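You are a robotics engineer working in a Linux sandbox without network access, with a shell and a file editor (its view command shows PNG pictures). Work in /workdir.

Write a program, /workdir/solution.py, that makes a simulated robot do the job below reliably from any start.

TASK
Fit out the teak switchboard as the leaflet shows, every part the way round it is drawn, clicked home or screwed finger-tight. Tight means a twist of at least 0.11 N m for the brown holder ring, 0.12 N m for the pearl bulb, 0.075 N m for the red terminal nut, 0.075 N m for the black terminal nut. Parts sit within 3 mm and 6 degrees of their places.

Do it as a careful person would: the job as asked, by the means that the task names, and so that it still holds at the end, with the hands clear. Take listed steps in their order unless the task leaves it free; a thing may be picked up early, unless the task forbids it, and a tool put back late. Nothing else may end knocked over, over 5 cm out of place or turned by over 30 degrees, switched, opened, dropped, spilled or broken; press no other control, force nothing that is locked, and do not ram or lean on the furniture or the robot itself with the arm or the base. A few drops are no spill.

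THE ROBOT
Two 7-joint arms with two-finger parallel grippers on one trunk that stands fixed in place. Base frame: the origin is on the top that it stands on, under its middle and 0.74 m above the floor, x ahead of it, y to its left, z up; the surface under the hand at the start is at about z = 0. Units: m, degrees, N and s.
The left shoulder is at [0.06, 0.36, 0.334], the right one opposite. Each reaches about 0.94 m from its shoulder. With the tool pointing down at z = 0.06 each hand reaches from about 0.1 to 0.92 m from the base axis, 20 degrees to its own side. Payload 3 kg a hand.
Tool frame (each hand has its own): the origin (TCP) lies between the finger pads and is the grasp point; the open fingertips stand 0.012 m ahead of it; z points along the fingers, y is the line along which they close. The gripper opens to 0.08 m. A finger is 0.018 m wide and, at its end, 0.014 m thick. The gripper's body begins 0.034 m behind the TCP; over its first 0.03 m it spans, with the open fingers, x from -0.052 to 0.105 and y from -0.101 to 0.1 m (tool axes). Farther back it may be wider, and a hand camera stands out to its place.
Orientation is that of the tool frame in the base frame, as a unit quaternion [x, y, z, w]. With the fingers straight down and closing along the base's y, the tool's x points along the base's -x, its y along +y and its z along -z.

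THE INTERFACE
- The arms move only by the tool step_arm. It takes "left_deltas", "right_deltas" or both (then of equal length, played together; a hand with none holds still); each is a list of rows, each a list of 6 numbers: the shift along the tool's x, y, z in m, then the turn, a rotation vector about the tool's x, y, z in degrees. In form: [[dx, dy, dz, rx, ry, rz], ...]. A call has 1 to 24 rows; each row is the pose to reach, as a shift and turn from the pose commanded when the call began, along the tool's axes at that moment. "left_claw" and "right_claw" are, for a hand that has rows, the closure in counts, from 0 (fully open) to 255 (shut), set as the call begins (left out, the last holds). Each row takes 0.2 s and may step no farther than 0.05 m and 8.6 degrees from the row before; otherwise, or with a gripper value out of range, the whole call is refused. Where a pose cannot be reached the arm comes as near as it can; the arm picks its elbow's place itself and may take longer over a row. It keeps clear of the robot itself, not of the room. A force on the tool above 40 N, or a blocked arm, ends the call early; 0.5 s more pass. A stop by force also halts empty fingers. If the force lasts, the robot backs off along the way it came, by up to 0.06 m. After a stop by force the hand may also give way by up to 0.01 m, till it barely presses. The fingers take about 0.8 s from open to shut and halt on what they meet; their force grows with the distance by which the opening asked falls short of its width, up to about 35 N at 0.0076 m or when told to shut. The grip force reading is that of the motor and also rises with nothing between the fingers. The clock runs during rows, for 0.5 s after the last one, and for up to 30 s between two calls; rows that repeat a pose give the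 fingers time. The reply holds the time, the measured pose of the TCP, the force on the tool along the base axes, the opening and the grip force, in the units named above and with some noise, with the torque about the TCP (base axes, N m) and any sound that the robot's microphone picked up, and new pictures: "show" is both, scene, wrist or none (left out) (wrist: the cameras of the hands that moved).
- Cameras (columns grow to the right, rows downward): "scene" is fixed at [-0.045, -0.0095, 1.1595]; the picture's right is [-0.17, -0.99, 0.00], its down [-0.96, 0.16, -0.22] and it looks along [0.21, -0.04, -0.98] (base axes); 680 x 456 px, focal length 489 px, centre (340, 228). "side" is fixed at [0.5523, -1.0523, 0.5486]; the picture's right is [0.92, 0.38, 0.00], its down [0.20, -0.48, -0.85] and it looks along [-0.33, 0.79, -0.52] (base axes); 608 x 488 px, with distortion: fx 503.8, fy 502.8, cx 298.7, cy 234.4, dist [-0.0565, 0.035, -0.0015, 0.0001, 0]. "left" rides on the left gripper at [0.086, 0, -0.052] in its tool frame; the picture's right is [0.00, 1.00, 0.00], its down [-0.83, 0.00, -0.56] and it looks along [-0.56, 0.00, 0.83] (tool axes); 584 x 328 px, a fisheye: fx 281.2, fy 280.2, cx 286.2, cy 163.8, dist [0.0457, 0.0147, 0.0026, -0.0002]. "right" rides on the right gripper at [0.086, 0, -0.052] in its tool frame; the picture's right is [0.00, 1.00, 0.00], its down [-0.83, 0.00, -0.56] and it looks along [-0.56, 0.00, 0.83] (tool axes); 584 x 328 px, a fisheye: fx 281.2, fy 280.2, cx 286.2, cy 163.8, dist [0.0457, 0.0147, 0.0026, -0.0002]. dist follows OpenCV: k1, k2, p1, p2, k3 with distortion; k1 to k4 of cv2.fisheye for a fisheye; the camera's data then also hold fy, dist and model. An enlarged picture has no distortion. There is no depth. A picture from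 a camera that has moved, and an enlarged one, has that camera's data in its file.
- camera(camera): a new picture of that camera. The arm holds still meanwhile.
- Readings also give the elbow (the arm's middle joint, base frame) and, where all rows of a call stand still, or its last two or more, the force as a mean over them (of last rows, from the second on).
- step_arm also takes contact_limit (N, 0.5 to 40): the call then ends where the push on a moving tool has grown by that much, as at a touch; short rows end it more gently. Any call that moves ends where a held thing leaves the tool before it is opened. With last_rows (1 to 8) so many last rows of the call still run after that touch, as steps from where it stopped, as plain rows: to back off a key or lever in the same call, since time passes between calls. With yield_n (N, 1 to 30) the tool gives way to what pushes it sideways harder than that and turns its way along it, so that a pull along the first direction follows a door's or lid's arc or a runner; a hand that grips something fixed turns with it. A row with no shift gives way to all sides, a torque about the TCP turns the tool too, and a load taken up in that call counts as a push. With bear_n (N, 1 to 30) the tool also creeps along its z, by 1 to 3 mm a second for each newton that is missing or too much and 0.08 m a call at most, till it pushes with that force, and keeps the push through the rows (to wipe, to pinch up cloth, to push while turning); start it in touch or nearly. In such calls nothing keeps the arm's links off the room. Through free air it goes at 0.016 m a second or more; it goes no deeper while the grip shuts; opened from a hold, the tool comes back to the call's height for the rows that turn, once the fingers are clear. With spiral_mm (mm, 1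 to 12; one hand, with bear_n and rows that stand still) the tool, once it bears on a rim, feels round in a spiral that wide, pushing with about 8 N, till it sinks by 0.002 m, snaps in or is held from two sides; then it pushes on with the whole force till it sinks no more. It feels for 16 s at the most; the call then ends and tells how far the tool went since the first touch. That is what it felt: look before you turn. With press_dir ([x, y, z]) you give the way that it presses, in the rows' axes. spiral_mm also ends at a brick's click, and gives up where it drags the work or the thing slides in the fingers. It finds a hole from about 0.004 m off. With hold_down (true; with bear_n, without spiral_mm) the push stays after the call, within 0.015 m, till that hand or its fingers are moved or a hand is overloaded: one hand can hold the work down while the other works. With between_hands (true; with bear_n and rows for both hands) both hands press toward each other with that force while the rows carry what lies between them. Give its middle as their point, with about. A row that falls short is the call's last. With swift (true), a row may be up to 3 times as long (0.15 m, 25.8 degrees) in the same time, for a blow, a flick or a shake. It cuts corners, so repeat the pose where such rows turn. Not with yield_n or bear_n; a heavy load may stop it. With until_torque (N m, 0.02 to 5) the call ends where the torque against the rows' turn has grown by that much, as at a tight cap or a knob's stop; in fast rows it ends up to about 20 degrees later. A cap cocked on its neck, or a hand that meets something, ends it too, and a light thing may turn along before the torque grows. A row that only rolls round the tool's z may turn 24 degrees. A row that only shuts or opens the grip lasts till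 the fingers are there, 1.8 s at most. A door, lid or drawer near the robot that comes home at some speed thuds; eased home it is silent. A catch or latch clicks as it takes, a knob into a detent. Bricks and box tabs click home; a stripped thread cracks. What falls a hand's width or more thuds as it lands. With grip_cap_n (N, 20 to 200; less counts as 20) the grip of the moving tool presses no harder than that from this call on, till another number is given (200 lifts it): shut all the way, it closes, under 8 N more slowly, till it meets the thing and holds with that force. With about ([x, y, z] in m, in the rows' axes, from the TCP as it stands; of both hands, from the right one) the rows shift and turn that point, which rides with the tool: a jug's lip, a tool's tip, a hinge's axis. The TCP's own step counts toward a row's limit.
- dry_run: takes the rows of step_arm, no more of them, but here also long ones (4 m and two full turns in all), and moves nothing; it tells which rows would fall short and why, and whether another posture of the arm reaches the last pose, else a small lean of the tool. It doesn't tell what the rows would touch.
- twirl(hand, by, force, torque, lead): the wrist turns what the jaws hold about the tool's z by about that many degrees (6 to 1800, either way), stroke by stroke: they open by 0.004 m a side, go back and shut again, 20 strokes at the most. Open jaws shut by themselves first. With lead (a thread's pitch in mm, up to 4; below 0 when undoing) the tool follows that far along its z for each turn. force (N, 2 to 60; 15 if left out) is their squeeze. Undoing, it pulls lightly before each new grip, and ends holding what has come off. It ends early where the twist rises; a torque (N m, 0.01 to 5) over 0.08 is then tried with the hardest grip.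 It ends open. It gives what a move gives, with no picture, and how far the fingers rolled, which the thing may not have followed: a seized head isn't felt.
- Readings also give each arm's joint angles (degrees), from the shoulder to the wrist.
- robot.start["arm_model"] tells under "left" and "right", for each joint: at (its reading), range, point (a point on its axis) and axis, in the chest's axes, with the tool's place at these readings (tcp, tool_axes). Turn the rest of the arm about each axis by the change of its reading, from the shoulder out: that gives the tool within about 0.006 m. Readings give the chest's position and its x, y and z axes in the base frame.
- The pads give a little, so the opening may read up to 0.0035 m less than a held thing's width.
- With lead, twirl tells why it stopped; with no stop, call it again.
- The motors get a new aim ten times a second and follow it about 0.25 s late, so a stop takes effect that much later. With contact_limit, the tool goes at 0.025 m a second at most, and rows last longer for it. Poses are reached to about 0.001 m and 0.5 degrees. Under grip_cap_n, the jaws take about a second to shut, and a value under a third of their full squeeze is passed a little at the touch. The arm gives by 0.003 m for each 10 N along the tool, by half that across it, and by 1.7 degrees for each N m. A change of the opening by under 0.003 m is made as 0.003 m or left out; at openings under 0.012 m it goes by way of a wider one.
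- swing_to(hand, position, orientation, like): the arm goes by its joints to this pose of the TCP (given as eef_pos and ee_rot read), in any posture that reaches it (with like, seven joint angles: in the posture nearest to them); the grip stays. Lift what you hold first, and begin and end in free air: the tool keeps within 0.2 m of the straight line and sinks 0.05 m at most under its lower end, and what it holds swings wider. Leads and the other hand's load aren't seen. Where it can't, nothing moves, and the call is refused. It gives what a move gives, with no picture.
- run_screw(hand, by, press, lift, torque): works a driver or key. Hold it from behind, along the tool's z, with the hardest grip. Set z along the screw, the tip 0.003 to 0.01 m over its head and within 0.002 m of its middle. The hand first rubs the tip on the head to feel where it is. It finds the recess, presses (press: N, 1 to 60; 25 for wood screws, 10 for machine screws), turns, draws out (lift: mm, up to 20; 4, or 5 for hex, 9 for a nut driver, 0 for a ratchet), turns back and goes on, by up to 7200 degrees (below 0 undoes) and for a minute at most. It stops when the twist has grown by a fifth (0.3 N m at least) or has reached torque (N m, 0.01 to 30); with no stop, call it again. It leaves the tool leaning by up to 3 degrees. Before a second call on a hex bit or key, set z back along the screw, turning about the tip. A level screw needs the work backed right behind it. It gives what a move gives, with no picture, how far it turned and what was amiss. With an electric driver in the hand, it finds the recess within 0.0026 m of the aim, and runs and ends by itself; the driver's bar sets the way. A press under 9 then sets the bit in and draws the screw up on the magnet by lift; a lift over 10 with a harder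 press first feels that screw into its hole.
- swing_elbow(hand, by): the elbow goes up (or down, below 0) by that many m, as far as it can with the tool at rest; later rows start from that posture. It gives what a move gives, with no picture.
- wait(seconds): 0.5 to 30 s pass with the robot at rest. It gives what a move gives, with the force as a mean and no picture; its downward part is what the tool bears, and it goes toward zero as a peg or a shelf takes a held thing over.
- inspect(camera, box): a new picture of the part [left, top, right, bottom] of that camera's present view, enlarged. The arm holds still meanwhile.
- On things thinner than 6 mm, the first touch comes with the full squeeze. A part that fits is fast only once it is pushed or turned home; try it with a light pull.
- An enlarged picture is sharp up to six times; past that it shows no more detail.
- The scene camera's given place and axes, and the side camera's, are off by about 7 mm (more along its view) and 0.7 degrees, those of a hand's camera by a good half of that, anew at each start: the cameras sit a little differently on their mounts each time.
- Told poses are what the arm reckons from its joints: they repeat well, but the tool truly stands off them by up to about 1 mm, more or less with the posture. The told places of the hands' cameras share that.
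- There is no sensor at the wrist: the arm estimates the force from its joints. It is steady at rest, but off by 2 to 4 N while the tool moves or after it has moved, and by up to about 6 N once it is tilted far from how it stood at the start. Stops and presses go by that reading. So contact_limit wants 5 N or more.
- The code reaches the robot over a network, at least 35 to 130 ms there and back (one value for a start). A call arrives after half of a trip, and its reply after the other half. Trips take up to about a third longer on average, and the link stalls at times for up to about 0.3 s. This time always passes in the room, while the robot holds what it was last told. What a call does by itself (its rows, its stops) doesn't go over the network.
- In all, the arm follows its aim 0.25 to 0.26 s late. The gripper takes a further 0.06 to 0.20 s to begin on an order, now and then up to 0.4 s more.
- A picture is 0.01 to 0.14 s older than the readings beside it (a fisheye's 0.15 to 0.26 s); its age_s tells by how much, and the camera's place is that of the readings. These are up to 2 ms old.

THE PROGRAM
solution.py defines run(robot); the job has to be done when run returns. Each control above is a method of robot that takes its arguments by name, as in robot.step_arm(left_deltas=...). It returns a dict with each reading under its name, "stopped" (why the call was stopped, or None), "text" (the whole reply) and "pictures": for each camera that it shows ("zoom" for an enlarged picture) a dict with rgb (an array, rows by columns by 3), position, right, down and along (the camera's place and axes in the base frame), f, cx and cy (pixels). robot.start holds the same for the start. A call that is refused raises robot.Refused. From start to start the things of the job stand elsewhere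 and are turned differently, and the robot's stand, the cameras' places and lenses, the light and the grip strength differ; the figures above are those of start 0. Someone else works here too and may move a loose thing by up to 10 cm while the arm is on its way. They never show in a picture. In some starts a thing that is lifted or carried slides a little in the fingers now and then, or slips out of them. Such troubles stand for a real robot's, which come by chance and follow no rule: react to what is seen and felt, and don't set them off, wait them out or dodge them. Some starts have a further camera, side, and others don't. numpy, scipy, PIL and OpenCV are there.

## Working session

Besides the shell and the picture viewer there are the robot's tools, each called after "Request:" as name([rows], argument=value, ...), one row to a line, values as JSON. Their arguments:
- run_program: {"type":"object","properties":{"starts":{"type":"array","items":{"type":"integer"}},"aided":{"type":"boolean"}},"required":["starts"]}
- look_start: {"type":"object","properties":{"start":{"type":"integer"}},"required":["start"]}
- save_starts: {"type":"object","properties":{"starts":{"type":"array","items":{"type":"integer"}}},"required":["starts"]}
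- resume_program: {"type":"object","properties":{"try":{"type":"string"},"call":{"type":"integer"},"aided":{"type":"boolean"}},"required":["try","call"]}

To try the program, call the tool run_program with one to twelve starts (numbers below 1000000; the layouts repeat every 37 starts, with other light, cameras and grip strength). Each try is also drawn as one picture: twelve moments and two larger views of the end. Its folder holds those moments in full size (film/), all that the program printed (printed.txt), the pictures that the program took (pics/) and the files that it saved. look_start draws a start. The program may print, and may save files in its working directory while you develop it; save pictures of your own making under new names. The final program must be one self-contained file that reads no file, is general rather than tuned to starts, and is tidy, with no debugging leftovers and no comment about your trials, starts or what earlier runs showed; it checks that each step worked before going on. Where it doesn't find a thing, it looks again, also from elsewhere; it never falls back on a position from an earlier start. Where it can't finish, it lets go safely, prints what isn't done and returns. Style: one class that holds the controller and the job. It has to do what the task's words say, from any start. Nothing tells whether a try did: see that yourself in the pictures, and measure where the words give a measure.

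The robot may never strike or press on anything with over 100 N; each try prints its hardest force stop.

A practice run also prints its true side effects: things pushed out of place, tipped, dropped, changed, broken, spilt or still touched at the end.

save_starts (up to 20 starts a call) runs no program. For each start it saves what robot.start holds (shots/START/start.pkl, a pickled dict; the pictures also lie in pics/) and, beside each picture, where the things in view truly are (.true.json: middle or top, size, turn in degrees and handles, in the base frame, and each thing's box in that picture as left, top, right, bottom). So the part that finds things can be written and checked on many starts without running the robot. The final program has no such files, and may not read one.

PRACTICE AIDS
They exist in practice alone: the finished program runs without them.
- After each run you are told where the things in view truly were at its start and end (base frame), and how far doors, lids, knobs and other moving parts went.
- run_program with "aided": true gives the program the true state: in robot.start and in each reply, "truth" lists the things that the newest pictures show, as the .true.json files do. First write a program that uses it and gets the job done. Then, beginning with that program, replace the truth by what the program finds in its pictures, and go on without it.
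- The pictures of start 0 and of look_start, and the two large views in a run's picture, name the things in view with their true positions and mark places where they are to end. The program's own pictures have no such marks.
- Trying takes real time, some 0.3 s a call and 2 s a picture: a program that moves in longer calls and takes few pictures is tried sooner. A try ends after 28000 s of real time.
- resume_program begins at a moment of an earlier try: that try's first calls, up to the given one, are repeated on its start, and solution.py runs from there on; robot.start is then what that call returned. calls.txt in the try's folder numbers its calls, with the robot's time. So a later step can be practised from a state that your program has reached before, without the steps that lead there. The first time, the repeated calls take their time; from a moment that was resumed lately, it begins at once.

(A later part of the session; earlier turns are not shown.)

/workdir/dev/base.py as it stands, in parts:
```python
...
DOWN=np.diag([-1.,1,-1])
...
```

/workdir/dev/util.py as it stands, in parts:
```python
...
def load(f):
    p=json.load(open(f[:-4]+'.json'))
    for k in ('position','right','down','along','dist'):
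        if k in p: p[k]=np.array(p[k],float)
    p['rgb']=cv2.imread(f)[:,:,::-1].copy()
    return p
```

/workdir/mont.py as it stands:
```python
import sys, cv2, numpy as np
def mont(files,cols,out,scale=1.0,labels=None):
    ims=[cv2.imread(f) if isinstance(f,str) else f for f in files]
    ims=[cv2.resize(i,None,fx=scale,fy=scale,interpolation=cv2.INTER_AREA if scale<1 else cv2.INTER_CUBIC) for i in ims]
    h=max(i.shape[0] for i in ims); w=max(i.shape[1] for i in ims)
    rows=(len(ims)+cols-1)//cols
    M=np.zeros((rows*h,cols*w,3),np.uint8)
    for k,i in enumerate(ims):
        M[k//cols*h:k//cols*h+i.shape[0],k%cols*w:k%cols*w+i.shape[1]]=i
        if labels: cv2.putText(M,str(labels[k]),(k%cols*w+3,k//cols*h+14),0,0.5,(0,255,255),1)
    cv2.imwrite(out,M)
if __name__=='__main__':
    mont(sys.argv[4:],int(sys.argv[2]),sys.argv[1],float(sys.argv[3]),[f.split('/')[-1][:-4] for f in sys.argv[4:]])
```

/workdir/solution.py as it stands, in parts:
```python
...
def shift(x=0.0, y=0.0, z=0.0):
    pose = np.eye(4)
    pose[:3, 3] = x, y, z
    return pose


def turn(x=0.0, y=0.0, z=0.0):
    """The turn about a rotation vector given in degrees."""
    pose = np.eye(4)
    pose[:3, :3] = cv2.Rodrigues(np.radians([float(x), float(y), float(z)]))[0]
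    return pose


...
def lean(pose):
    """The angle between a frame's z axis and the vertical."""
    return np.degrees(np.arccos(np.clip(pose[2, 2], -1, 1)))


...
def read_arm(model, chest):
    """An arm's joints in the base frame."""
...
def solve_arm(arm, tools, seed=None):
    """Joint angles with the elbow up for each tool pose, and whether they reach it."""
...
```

Request:
run_program(starts=[6,0], aided=true)

```text
start 6: the program crashed; ended at 0 s after 0 calls; force stops 0; side effects: none; picture: runs/007_start6/film.png
truly, at the start (base frame, m): red switch module middle [0.541, 0.315, 0.018], turned 61.0 degrees; white switch module middle [0.506, 0.498, 0.018], turned 86.0 degrees; green switch module middle [0.269, 0.106, 0.018], turned 53.0 degrees; speed regulator middle [0.236, -0.349, 0.022], turned -56.0 degrees; black regulator knob middle [0.172, 0.0, 0.008], turned -99.0 degrees; three-pin outlet module middle [0.413, -0.329, 0.017], turned 17.0 degrees; yellow plug-in tester middle [0.384, -0.397, 0.02], turned 86.0 degrees; orange pilot light middle [0.223, 0.227, 0.019], turned -15.0 degrees; blue pilot light middle [0.393, 0.488, 0.019], turned 26.0 degrees; porcelain fuse carrier middle [0.51, 0.239, 0.018], turned 120.0 degrees; porcelain fuse carrier middle [0.206, 0.29, 0.018], turned -5.0 degrees; brown holder ring middle [0.284, 0.49, 0.008], turned 175.0 degrees; pearl bulb middle [0.298, 0.248, 0.037], turned 150.0 degrees; red terminal nut middle [0.522, -0.275, 0.008], turned -60.0 degrees; black terminal nut middle [0.328, -0.328, 0.008], turned 152.0 degrees; grey test capacitor middle [0.229, -0.203, 0.025], turned -49.0 degrees
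truly, at the end (base frame, m): red switch module middle [0.541, 0.315, 0.018], turned 61.0 degrees; white switch module middle [0.506, 0.498, 0.018], turned 86.0 degrees; green switch module middle [0.269, 0.106, 0.018], turned 53.0 degrees; speed regulator middle [0.236, -0.349, 0.022], turned -56.0 degrees; black regulator knob middle [0.172, 0.0, 0.008], turned -99.0 degrees; three-pin outlet module middle [0.413, -0.329, 0.017], turned 17.0 degrees; yellow plug-in tester middle [0.384, -0.397, 0.02], turned 86.0 degrees; orange pilot light middle [0.223, 0.227, 0.019], turned -15.0 degrees; blue pilot light middle [0.393, 0.488, 0.019], turned 26.0 degrees; porcelain fuse carrier middle [0.51, 0.239, 0.018], turned 120.0 degrees; porcelain fuse carrier middle [0.206, 0.29, 0.018], turned -5.0 degrees; brown holder ring middle [0.284, 0.49, 0.008], turned 175.0 degrees; pearl bulb middle [0.298, 0.248, 0.037], turned 150.0 degrees; red terminal nut middle [0.522, -0.275, 0.008], turned -60.0 degrees; black terminal nut middle [0.328, -0.328, 0.008], turned 152.0 degrees; grey test capacitor middle [0.229, -0.203, 0.025], turned -49.0 degrees
Traceback (most recent call last):
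  File "solution.py", line 273, in run
    b.swing(o,park(-sg))
              ~~~~^^^^^
  File "solution.py", line 251, in <lambda>
    park=lambda sg: shift(0.06+0.38*0.5,sg*(0.36+0.38*0.866),0.38)@turn(z=60*sg)@DOWN
                    ~~~~~~~~~~~~~~~~~~~~~~~~~~~~~~~~~~~~~~~~~~~~~~~~~~~~~~~~~~~~^~~~~
ValueError: matmul: Input operand 1 has a mismatch in its core dimension 0, with gufunc signature (n?,k),(k,m?)->(n?,m?) (size 3 is different from 4)

start 0: the program crashed; ended at 0 s after 0 calls; force stops 0; side effects: none; picture: runs/007_start0/film.png
truly, at the start (base frame, m): red switch module middle [0.484, 0.311, 0.018], turned 61.0 degrees; white switch module middle [0.49, 0.035, 0.018], turned 162.0 degrees; green switch module middle [0.28, 0.043, 0.018], turned 74.0 degrees; speed regulator middle [0.27, -0.565, 0.022], turned -166.0 degrees; black regulator knob middle [0.484, -0.259, 0.008], turned 27.0 degrees; three-pin outlet module middle [0.473, -0.608, 0.017], turned 19.0 degrees; yellow plug-in tester middle [0.407, -0.383, 0.02], turned -43.0 degrees; orange pilot light middle [0.247, -0.167, 0.019], turned -25.0 degrees; blue pilot light middle [0.372, 0.1, 0.019], turned -165.0 degrees; porcelain fuse carrier middle [0.122, 0.16, 0.018], turned 139.0 degrees; porcelain fuse carrier middle [0.183, 0.086, 0.018], turned -136.0 degrees; brown holder ring middle [0.582, 0.221, 0.008], turned -48.0 degrees; pearl bulb middle [0.301, 0.168, 0.037], turned -102.0 degrees; red terminal nut middle [0.551, -0.344, 0.008], turned 100.0 degrees; black terminal nut middle [0.509, -0.312, 0.008], turned 112.0 degrees; grey test capacitor middle [0.181, -0.226, 0.025], turned -116.0 degrees
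truly, at the end (base frame, m): red switch module middle [0.484, 0.311, 0.018], turned 61.0 degrees; white switch module middle [0.49, 0.035, 0.018], turned 162.0 degrees; green switch module middle [0.28, 0.043, 0.018], turned 74.0 degrees; speed regulator middle [0.27, -0.565, 0.022], turned -166.0 degrees; black regulator knob middle [0.484, -0.259, 0.008], turned 27.0 degrees; three-pin outlet module middle [0.473, -0.608, 0.017], turned 19.0 degrees; yellow plug-in tester middle [0.407, -0.383, 0.02], turned -43.0 degrees; orange pilot light middle [0.247, -0.167, 0.019], turned -25.0 degrees; blue pilot light middle [0.372, 0.1, 0.019], turned -165.0 degrees; porcelain fuse carrier middle [0.122, 0.16, 0.018], turned 139.0 degrees; porcelain fuse carrier middle [0.183, 0.086, 0.018], turned -136.0 degrees; brown holder ring middle [0.582, 0.221, 0.008], turned -48.0 degrees; pearl bulb middle [0.301, 0.168, 0.037], turned -102.0 degrees; red terminal nut middle [0.551, -0.344, 0.008], turned 100.0 degrees; black terminal nut middle [0.509, -0.312, 0.008], turned 112.0 degrees; grey test capacitor middle [0.181, -0.226, 0.025], turned -116.0 degrees
Traceback (most recent call last):
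  File "solution.py", line 253, in run
    b.swing('left',park(1))
                   ~~~~^^^
  File "solution.py", line 251, in <lambda>
    park=lambda sg: shift(0.06+0.38*0.5,sg*(0.36+0.38*0.866),0.38)@turn(z=60*sg)@DOWN
                    ~~~~~~~~~~~~~~~~~~~~~~~~~~~~~~~~~~~~~~~~~~~~~~~~~~~~~~~~~~~~^~~~~
ValueError: matmul: Input operand 1 has a mismatch in its core dimension 0, with gufunc signature (n?,k),(k,m?)->(n?,m?) (size 3 is different from 4)
```

```bash
cd /workdir; sed -i '/^DOWN=np.diag/d' dev/base.py solution.py; python3 - <<'E'
exec(open('solution.py').read())
s=pickle.load(open('shots/6/start.pkl','rb'))
for h,sg in (('left',1),('right',-1)):
    arm=read_arm(s['arm_model'][h],np.array([0,0,0.334]))
    for T in [shift(0.4,0,0.06)@DOWN,shift(0.4,0,0.06)@turn(z=-90*sg)@DOWN,shift(0.4,0,0.06)@turn(z=180)@turn(y=30)@DOWN]+[shift(0.06+r,0.36*sg,0.02)@turn(y=t)@DOWN for t in (0,15,30) for r in (0.3,0.25,0.2,0.14)][:12*(sg>0)]:
        q,ok=solve_arm(arm,T); print(h,T[:3,3],round(180-lean(T)),q.round(),ok)
t=time.time(); solve_arm(arm,[T]*500); print(time.time()-t)
E
```

```text
left [0.4  0.   0.06] 0 [[ 47.  22.   0. 137.   0.  21.  47.]] [ True]
left [0.4  0.   0.06] 0 [[ 47.  22.   0. 137.   0.  21. -43.]] [ True]
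left [0.4  0.   0.06] 30 [[ 53.  22.  -8. 136. -90.  18. -47.]] [ True]
left [0.36 0.36 0.02] 0 [[  0.  15.   0. 170.  -0.  -5.   0.]] [ True]
left [0.31 0.36 0.02] 0 [[  0.  14.   0. 174.  -0. -11.   0.]] [False]
left [0.26 0.36 0.02] 0 [[  0.   9.  -0. 174.  -0. -16.   0.]] [False]
left [0.2  0.36 0.02] 0 [[  0. -99.   0. 174.   0.  89.   0.]] [False]
left [0.36 0.36 0.02] 15 [[  0.  14.   0. 161.   0.  19.   0.]] [ True]
left [0.31 0.36 0.02] 15 [[  0.  11.   0. 170.   0.  14.   0.]] [ True]
left [0.26 0.36 0.02] 15 [[  0.   8.   0. 174.   0.   9.   0.]] [False]
left [0.2  0.36 0.02] 15 [[  0.  -6.  -0. 174.   0.  10.   0.]] [False]
left [0.36 0.36 0.02] 30 [[  0.  19.   0. 151.   0.  40.   0.]] [ True]
left [0.31 0.36 0.02] 30 [[  0.  15.   0. 160.   0.  35.   0.]] [ True]
left [0.26 0.36 0.02] 30 [[  0.  12.   0. 168.   0.  30.   0.]] [ True]
left [0.2  0.36 0.02] 30 [[  0.   8.   0. 174.   0.  24.   0.]] [False]
right [0.4  0.   0.06] 0 [[ 47.  22.   0. 137.   0.  21.  47.]] [ True]
right [0.4  0.   0.06] 0 [[ 47.  22.   0. 137.   0.  21. -43.]] [ True]
right [0.4  0.   0.06] 30 [[ 53.  22.  -8. 136. -90.  18. -47.]] [ True]
0.04234433174133301
```

Request:
run_program(starts=[6,0], aided=true)

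```text
start 6: the program ran to its end; ended at 146 s after 68 calls; force stops 0; side effects: none; picture: runs/008_start6/film.png
truly, at the start (base frame, m): red switch module middle [0.541, 0.315, 0.018], turned 61.0 degrees; white switch module middle [0.506, 0.498, 0.018], turned 86.0 degrees; green switch module middle [0.269, 0.106, 0.018], turned 53.0 degrees; speed regulator middle [0.236, -0.349, 0.022], turned -56.0 degrees; black regulator knob middle [0.172, 0.0, 0.008], turned -99.0 degrees; three-pin outlet module middle [0.413, -0.329, 0.017], turned 17.0 degrees; yellow plug-in tester middle [0.384, -0.397, 0.02], turned 86.0 degrees; orange pilot light middle [0.223, 0.227, 0.019], turned -15.0 degrees; blue pilot light middle [0.393, 0.488, 0.019], turned 26.0 degrees; porcelain fuse carrier middle [0.51, 0.239, 0.018], turned 120.0 degrees; porcelain fuse carrier middle [0.206, 0.29, 0.018], turned -5.0 degrees; brown holder ring middle [0.284, 0.49, 0.008], turned 175.0 degrees; pearl bulb middle [0.298, 0.248, 0.037], turned 150.0 degrees; red terminal nut middle [0.522, -0.275, 0.008], turned -60.0 degrees; black terminal nut middle [0.328, -0.328, 0.008], turned 152.0 degrees; grey test capacitor middle [0.229, -0.203, 0.025], turned -49.0 degrees
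truly, at the end (base frame, m): red switch module middle [0.541, 0.315, 0.018], turned 61.0 degrees; white switch module middle [0.506, 0.498, 0.018], turned 86.0 degrees; green switch module middle [0.269, 0.106, 0.018], turned 53.0 degrees; speed regulator middle [0.236, -0.349, 0.022], turned -56.0 degrees; black regulator knob middle [0.172, 0.0, 0.008], turned -99.0 degrees; three-pin outlet module middle [0.413, -0.329, 0.017], turned 17.0 degrees; yellow plug-in tester middle [0.384, -0.397, 0.02], turned 86.0 degrees; orange pilot light middle [0.223, 0.227, 0.019], turned -15.0 degrees; blue pilot light middle [0.393, 0.488, 0.019], turned 26.0 degrees; porcelain fuse carrier middle [0.51, 0.239, 0.018], turned 120.0 degrees; porcelain fuse carrier middle [0.206, 0.29, 0.018], turned -5.0 degrees; brown holder ring middle [0.284, 0.49, 0.008], turned 175.0 degrees; pearl bulb middle [0.298, 0.248, 0.037], turned 150.0 degrees; red terminal nut middle [0.522, -0.275, 0.008], turned -60.0 degrees; black terminal nut middle [0.328, -0.328, 0.008], turned 152.0 degrees; grey test capacitor middle [0.229, -0.203, 0.025], turned -49.0 degrees
 [ 0.327 -0.327  0.172] [False] [  9. -42.   7. 174. -26.  33. -91.] [-65.2, -39.7, 71.0, 157.0, -139.2, -32.5, 23.8] [ 0.3  0.1 -0.3] [ 0.16 -0.22 -0.24]
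  [inspect real 1.4 sim 0.0] 
  [swing_to real 6.2 sim 6.2] 
right swung [ 0.286 -0.245  0.143] [False] [ 28. -31.   5. 174. -23.  34. 115.] [-17.4, -98.7, 93.9, 173.6, 82.7, 88.9, 51.6] [ 0.5  0.7 -0. ] [ 0.14 -0.34 -0.03]
  [inspect real 1.9 sim 0.0] 
  [swing_to real 3.3 sim 3.5] 
right swung [ 0.334 -0.139  0.189] [ True] [ 43. -16.   2. 159. -27.  45. -54.] [43.8, -15.9, 1.7, 159.4, -27.1, 45.4, -54.0] [-0.5  0.2  0.1] [ 0.03  0.07 -0.04]
  [inspect real 1.5 sim 0.0] 
  [swing_to real 4.8 sim 4.8] 
right swung [ 0.255 -0.094  0.16 ] [ True] [ 54. -18.   4. 168. -27.  32. 110.] [50.1, -17.8, 7.7, 168.0, -24.8, 31.4, 109.0] [-0.5 -0.5  0.2] [ 0.03 -0.01  0.06]
  [inspect real 2.0 sim 0.0] 
  [swing_to real 4.8 sim 5.1] 
right swung [ 0.374 -0.239  0.179] [ True] [ 23. -20.   4. 166. -32.  37. -67.] [23.1, -19.7, 3.7, 166.1, -32.3, 36.9, -66.6] [-0.  -0.4  0.2] [0.08 0.01 0.23]
  [inspect real 1.6 sim 0.0] 
REFUSED it found no way there; nothing moved [[ 32. -26.   7. 174. -27.  25.  92.]] [False]
  [swing_to real 3.1 sim 3.5] 
right swung [ 0.335 -0.358  0.21 ] [ True] [   0.  -37.   -0.  172.    1.   50. -175.] [2.3, -37.0, -2.5, 171.8, -1.3, 50.3, -173.7] [ 0.3 -0.2  0.3] [ 0.01 -0.16  0.05]
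  [inspect real 2.1 sim 0.0] 
  [swing_to real 1.6 sim 1.7] 
right swung [ 0.329 -0.46   0.178] [ True] [ -24.  -20.   -1.  163.   10.   55. -162.] [-23.2, -19.4, -1.7, 162.8, 9.9, 55.4, -161.4] [ 0.1 -0.2  0.4] [ 0.24 -0.3   0.22]
  [inspect real 1.6 sim 0.0] 
  [swing_to real 5.1 sim 5.4] 
right swung [ 0.4 -0.2  0.3] [ True] [ 25. -28.   0. 152.  -0.  56.  25.] [24.5, -28.3, 0.6, 152.0, 0.6, 56.3, 24.7] [-0.5  0.5 -0.2] [-0.23  0.11  0.  ]
  [step_arm real 2.8 sim 2.2] 
right at [ 0.5446 -0.0809  0.1839] err mm [-0.7 -0.9 -0.7] [-0.23  0.   -0.  ] [25.9, 13.5, 4.1, 124.6, -1.7, 42.0, 31.2] F [-2.1, 0.3, -0.5]
  [inspect real 1.5 sim 0.0] 
  [step_arm real 1.8 sim 1.9] 
right at [0.546  0.0503 0.1848] err mm [0.7 0.3 0.2] [-0.23  0.   -0.  ] [33.8, 24.9, 7.0, 107.1, -4.1, 48.4, 42.8] F [-0.9, -0.3, 0.7]
  [inspect real 1.4 sim 0.0] 
  [inspect real 1.2 sim 0.0] 
  [swing_to real 3.5 sim 3.8] 
right swung [ 0.25  -0.689  0.38 ] [ True] [-60. -32.   0. 143.  -0.  69.   0.] [-59.1, -32.0, -0.9, 142.8, -0.3, 69.1, 0.2] [ 0.6 -0.5  0.1] [-0.21 -0.14  0.  ]
  [inspect real 1.4 sim 0.0] 
  [camera real 0.9 sim 0.0]

start 0: the program ran to its end; ended at 40 s after 60 calls; force stops 0; side effects: none; picture: runs/008_start0/film.png
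truly, at the start (base frame, m): red switch module middle [0.484, 0.311, 0.018], turned 61.0 degrees; white switch module middle [0.49, 0.035, 0.018], turned 162.0 degrees; green switch module middle [0.28, 0.043, 0.018], turned 74.0 degrees; speed regulator middle [0.27, -0.565, 0.022], turned -166.0 degrees; black regulator knob middle [0.484, -0.259, 0.008], turned 27.0 degrees; three-pin outlet module middle [0.473, -0.608, 0.017], turned 19.0 degrees; yellow plug-in tester middle [0.407, -0.383, 0.02], turned -43.0 degrees; orange pilot light middle [0.247, -0.167, 0.019], turned -25.0 degrees; blue pilot light middle [0.372, 0.1, 0.019], turned -165.0 degrees; porcelain fuse carrier middle [0.122, 0.16, 0.018], turned 139.0 degrees; porcelain fuse carrier middle [0.183, 0.086, 0.018], turned -136.0 degrees; brown holder ring middle [0.582, 0.221, 0.008], turned -48.0 degrees; pearl bulb middle [0.301, 0.168, 0.037], turned -102.0 degrees; red terminal nut middle [0.551, -0.344, 0.008], turned 100.0 degrees; black terminal nut middle [0.509, -0.312, 0.008], turned 112.0 degrees; grey test capacitor middle [0.181, -0.226, 0.025], turned -116.0 degrees
truly, at the end (base frame, m): red switch module middle [0.484, 0.311, 0.018], turned 61.0 degrees; white switch module middle [0.49, 0.035, 0.018], turned 162.0 degrees; green switch module middle [0.28, 0.043, 0.018], turned 74.0 degrees; speed regulator middle [0.27, -0.565, 0.022], turned -166.0 degrees; black regulator knob middle [0.484, -0.259, 0.008], turned 27.0 degrees; three-pin outlet module middle [0.473, -0.608, 0.017], turned 19.0 degrees; yellow plug-in tester middle [0.407, -0.383, 0.02], turned -43.0 degrees; orange pilot light middle [0.247, -0.167, 0.019], turned -25.0 degrees; blue pilot light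 middle [0.372, 0.1, 0.019], turned -165.0 degrees; porcelain fuse carrier middle [0.122, 0.16, 0.018], turned 139.0 degrees; porcelain fuse carrier middle [0.183, 0.086, 0.018], turned -136.0 degrees; brown holder ring middle [0.582, 0.221, 0.008], turned -48.0 degrees; pearl bulb middle [0.301, 0.168, 0.037], turned -102.0 degrees; red terminal nut middle [0.551, -0.344, 0.008], turned 100.0 degrees; black terminal nut middle [0.509, -0.312, 0.008], turned 112.0 degrees; grey test capacitor middle [0.181, -0.226, 0.025], turned -116.0 degrees
 [swing_to real 1.1 sim 1.3] 
right swung [ 0.36 -0.36  0.16] [ True] [   0.   -7.   -0.  153.    0.   64. -135.] [-0.2, -6.6, 0.3, 153.0, -0.1, 63.5, -134.6] [-0.4 -0.3 -0.2] [-0.08  0.27  0.23]
DRY 135 30 0.02 right hand would fall short: row 19, 20, 21 (row 19: the arm would meet the robot's body; short by 0.011 m and 0.0 degrees; no clear posture reaches the last pose from here) 
DRY 135 30 0.12 right hand would fall short: row 16, 17, 18, 19, 20, 21 (row 16: the arm would meet the robot's body; short by 0.009 m and 0.0 degrees; no clear posture reaches the last pose from here) 
  [swing_to real 1.3 sim 1.7] 
right swung [ 0.36 -0.36  0.16] [ True] [   0.  -24.    0.  174.   -0.   30. -170.] [0.3, -23.9, -0.4, 173.5, -0.1, 30.6, -170.0] [ 0.1 -0.2  0.3] [ 0.09 -0.24 -0.13]
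DRY 170 0 0.02 right hand would fall short: row 16, 17, 18, 19, 20, 21 (row 16: the arm would meet the robot's body; short by 0.005 m and 0.0 degrees; no clear posture reaches the last pose from here) 
DRY 170 0 0.12 right hand would fall short: row 4, 5, 6, 7, 8, 9, 10, 11, 12, 13, 14, 15, 16, 17, 18, 19, 20, 21 (row 4: the arm would meet the robot's body; short by 0.01 m and 0.0 degrees; no clear posture reaches the last pose from here) 
  [swing_to real 1.0 sim 1.4] 
right swung [ 0.36 -0.36  0.16] [ True] [   0.  -16.    0.  163.   -0.   48. -170.] [0.6, -16.3, -0.7, 163.5, -0.4, 47.6, -169.7] [0.3 0.3 0.2] [-0.04  0.24  0.08]
DRY 170 15 0.02 right hand would fall short: row 12, 13, 14, 15, 16, 17, 18, 19, 20, 21 (row 12: joint 4, 7 at its end (1 is at the shoulder); short by 0.006 m and 0.0 degrees; no clear posture reaches the last pose from here) 
DRY 170 15 0.12 right hand would fall short: row 10, 11, 12, 13, 14, 15, 16, 17, 18, 19, 20, 21 (row 10: joint 4, 7 at its end (1 is at the shoulder); short by 0.009 m and 0.0 degrees; no clear posture reaches the last pose from here) 
  [swing_to real 0.8 sim 1.3] 
right swung [ 0.36 -0.36  0.16] [ True] [   0.   -7.    0.  153.   -0.   64. -170.] [0.8, -6.5, -0.9, 152.9, 0.0, 63.6, -170.0] [0.3 0.2 0.3] [ 0.05 -0.03 -0.04]
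DRY 170 30 0.02 right hand would fall short: row 18, 19, 20, 21 (row 18: joint 4, 7 at its end (1 is at the shoulder); short by 0.006 m and 0.0 degrees; no clear posture reaches the last pose from here) 
DRY 170 30 0.12 right hand would fall short: row 16, 17, 18, 19, 20, 21 (row 16: joint 4, 7 at its end (1 is at the shoulder); short by 0.012 m and 0.0 degrees; no clear posture reaches the last pose from here)
```

```bash
cd /workdir; grep DRY runs/008_start0/printed.txt | sed 's/right hand would fall short: row//; s/, 1[0-9]//g; s/(1 is at the shoulder)//' | cut -c1-170; grep -E 'right_grip' runs/008_start0/printed.txt; grep -c REFUSED runs/008_start6/printed.txt;  python3 - <<'E'
import pickle
from mont import mont
L=pickle.load(open('runs/008_start0/log.pkl','rb'))
L6=[l for l in pickle.load(open('runs/008_start6/log.pkl','rb')) if l[0]=='leaf']
mont([l[2]['rgb'][:,:,::-1] for l in L[:4]+L[6:7]+L6],3,'v/m1.png',1.0)
E
```

```text
DRY 0 0 0.02  11, 20, 21 (row 11: joint 4, 6 at its end ; short by 0.011 m and 0.0 degrees; no clear posture reaches the last pose from here) ['stopped', 'text', 'right h
DRY 0 0 0.12  5, 6, 7, 8, 9, 20, 21 (row 5: the arm would meet the robot's body; short by 0.004 m and 0.0 degrees; no clear posture reaches the last pose from here) ['sto
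DRY 0 15 0.02  13, 20, 21 (row 13: the arm would meet the robot's body; short by 0.011 m and 0.0 degrees; no clear posture reaches the last pose from here) 
DRY 0 15 0.12  10, 20, 21 (row 10: the arm would meet the robot's body; short by 0.004 m and 0.0 degrees; no clear posture reaches the last pose from here) 
DRY 0 30 0.02  15, 20, 21 (row 15: joint 4 at its end ; short by 0.006 m and 0.0 degrees; no clear posture reaches the last pose from here) 
DRY 0 30 0.12  16, 20, 21 (row 16: the arm would meet the robot's body; short by 0.01 m and 0.0 degrees; no clear posture reaches the last pose from here) 
DRY 45 0 0.02  15, 20, 21 (row 15: the arm would meet the robot's body; short by 0.009 m and 0.0 degrees; no clear posture reaches the last pose from here) 
DRY 45 0 0.12  4, 5, 6, 7, 8, 9, 20, 21 (row 4: the arm would meet the robot's body; short by 0.01 m and 0.0 degrees; no clear posture reaches the last pose from here) 
DRY 45 15 0.02  15, 20, 21 (row 15: joint 4 at its end ; short by 0.011 m and 0.0 degrees; no clear posture reaches the last pose from here) 
DRY 45 15 0.12  10, 20, 21 (row 10: the arm would meet the robot's body; short by 0.004 m and 0.0 degrees; no clear posture reaches the last pose from here) 
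DRY 45 30 0.02  18, 20, 21 (row 18: the arm would meet the robot's body; short by 0.009 m and 0.0 degrees; no clear posture reaches the last pose from here) 
DRY 45 30 0.12  16, 20, 21 (row 16: the arm would meet the robot's body; short by 0.01 m and 0.0 degrees; no clear posture reaches the last pose from here) 
DRY 90 0 0.02  11, 20, 21 (row 11: joint 4, 6 at its end ; short by 0.012 m and 0.0 degrees; no clear posture reaches the last pose from here) 
DRY 90 0 0.12  5, 6, 7, 8, 9, 20, 21 (row 5: the arm would meet the robot's body; short by 0.004 m and 0.0 degrees; no clear posture reaches the last pose from here) 
DRY 90 15 0.02  13, 20, 21 (row 13: the arm would meet the robot's body; short by 0.009 m and 0.0 degrees; no clear posture reaches the last pose from here) 
DRY 90 15 0.12  10, 20, 21 (row 10: the arm would meet the robot's body; short by 0.004 m and 0.0 degrees; no clear posture reaches the last pose from here) 
DRY 90 30 0.02  15, 20, 21 (row 15: joint 4 at its end ; short by 0.009 m and 0.0 degrees; no clear posture reaches the last pose from here) 
DRY 90 30 0.12  16, 20, 21 (row 16: the arm would meet the robot's body; short by 0.009 m and 0.0 degrees; no clear posture reaches the last pose from here) 
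DRY 135 0 0.02  16, 20, 21 (row 16: the arm would meet the robot's body; short by 0.01 m and 0.0 degrees; no clear posture reaches the last pose from here) 
DRY 135 0 0.12  5, 6, 7, 8, 9, 20, 21 (row 5: the arm would meet the robot's body; short by 0.004 m and 0.0 degrees; no clear posture reaches the last pose from here) 
DRY 135 15 0.02  15, 20, 21 (row 15: joint 4 at its end ; short by 0.011 m and 0.0 degrees; no clear posture reaches the last pose from here) 
DRY 135 15 0.12  10, 20, 21 (row 10: the arm would meet the robot's body; short by 0.004 m and 0.0 degrees; no clear posture reaches the last pose from here) 
DRY 135 30 0.02  19, 20, 21 (row 19: the arm would meet the robot's body; short by 0.011 m and 0.0 degrees; no clear posture reaches the last pose from here) 
DRY 135 30 0.12  16, 20, 21 (row 16: the arm would meet the robot's body; short by 0.009 m and 0.0 degrees; no clear posture reaches the last pose from here) 
DRY 170 0 0.02  16, 20, 21 (row 16: the arm would meet the robot's body; short by 0.005 m and 0.0 degrees; no clear posture reaches the last pose from here) 
DRY 170 0 0.12  4, 5, 6, 7, 8, 9, 20, 21 (row 4: the arm would meet the robot's body; short by 0.01 m and 0.0 degrees; no clear posture reaches the last pose from here) 
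DRY 170 15 0.02  12, 20, 21 (row 12: joint 4, 7 at its end ; short by 0.006 m and 0.0 degrees; no clear posture reaches the last pose from here) 
DRY 170 15 0.12  10, 20, 21 (row 10: joint 4, 7 at its end ; short by 0.009 m and 0.0 degrees; no clear posture reaches the last pose from here) 
DRY 170 30 0.02  18, 20, 21 (row 18: joint 4, 7 at its end ; short by 0.006 m and 0.0 degrees; no clear posture reaches the last pose from here) 
DRY 170 30 0.12  16, 20, 21 (row 16: joint 4, 7 at its end ; short by 0.012 m and 0.0 degrees; no clear posture reaches the last pose from here) 
right_grip_width: 0.0799
right_gripper_force: 0.1
right_grip_width: 0.0489
right_gripper_force: 0.2
right_grip_width: 0.017
right_gripper_force: 0.1
right_grip_width: 0.0
right_gripper_force: 27.0
3
```

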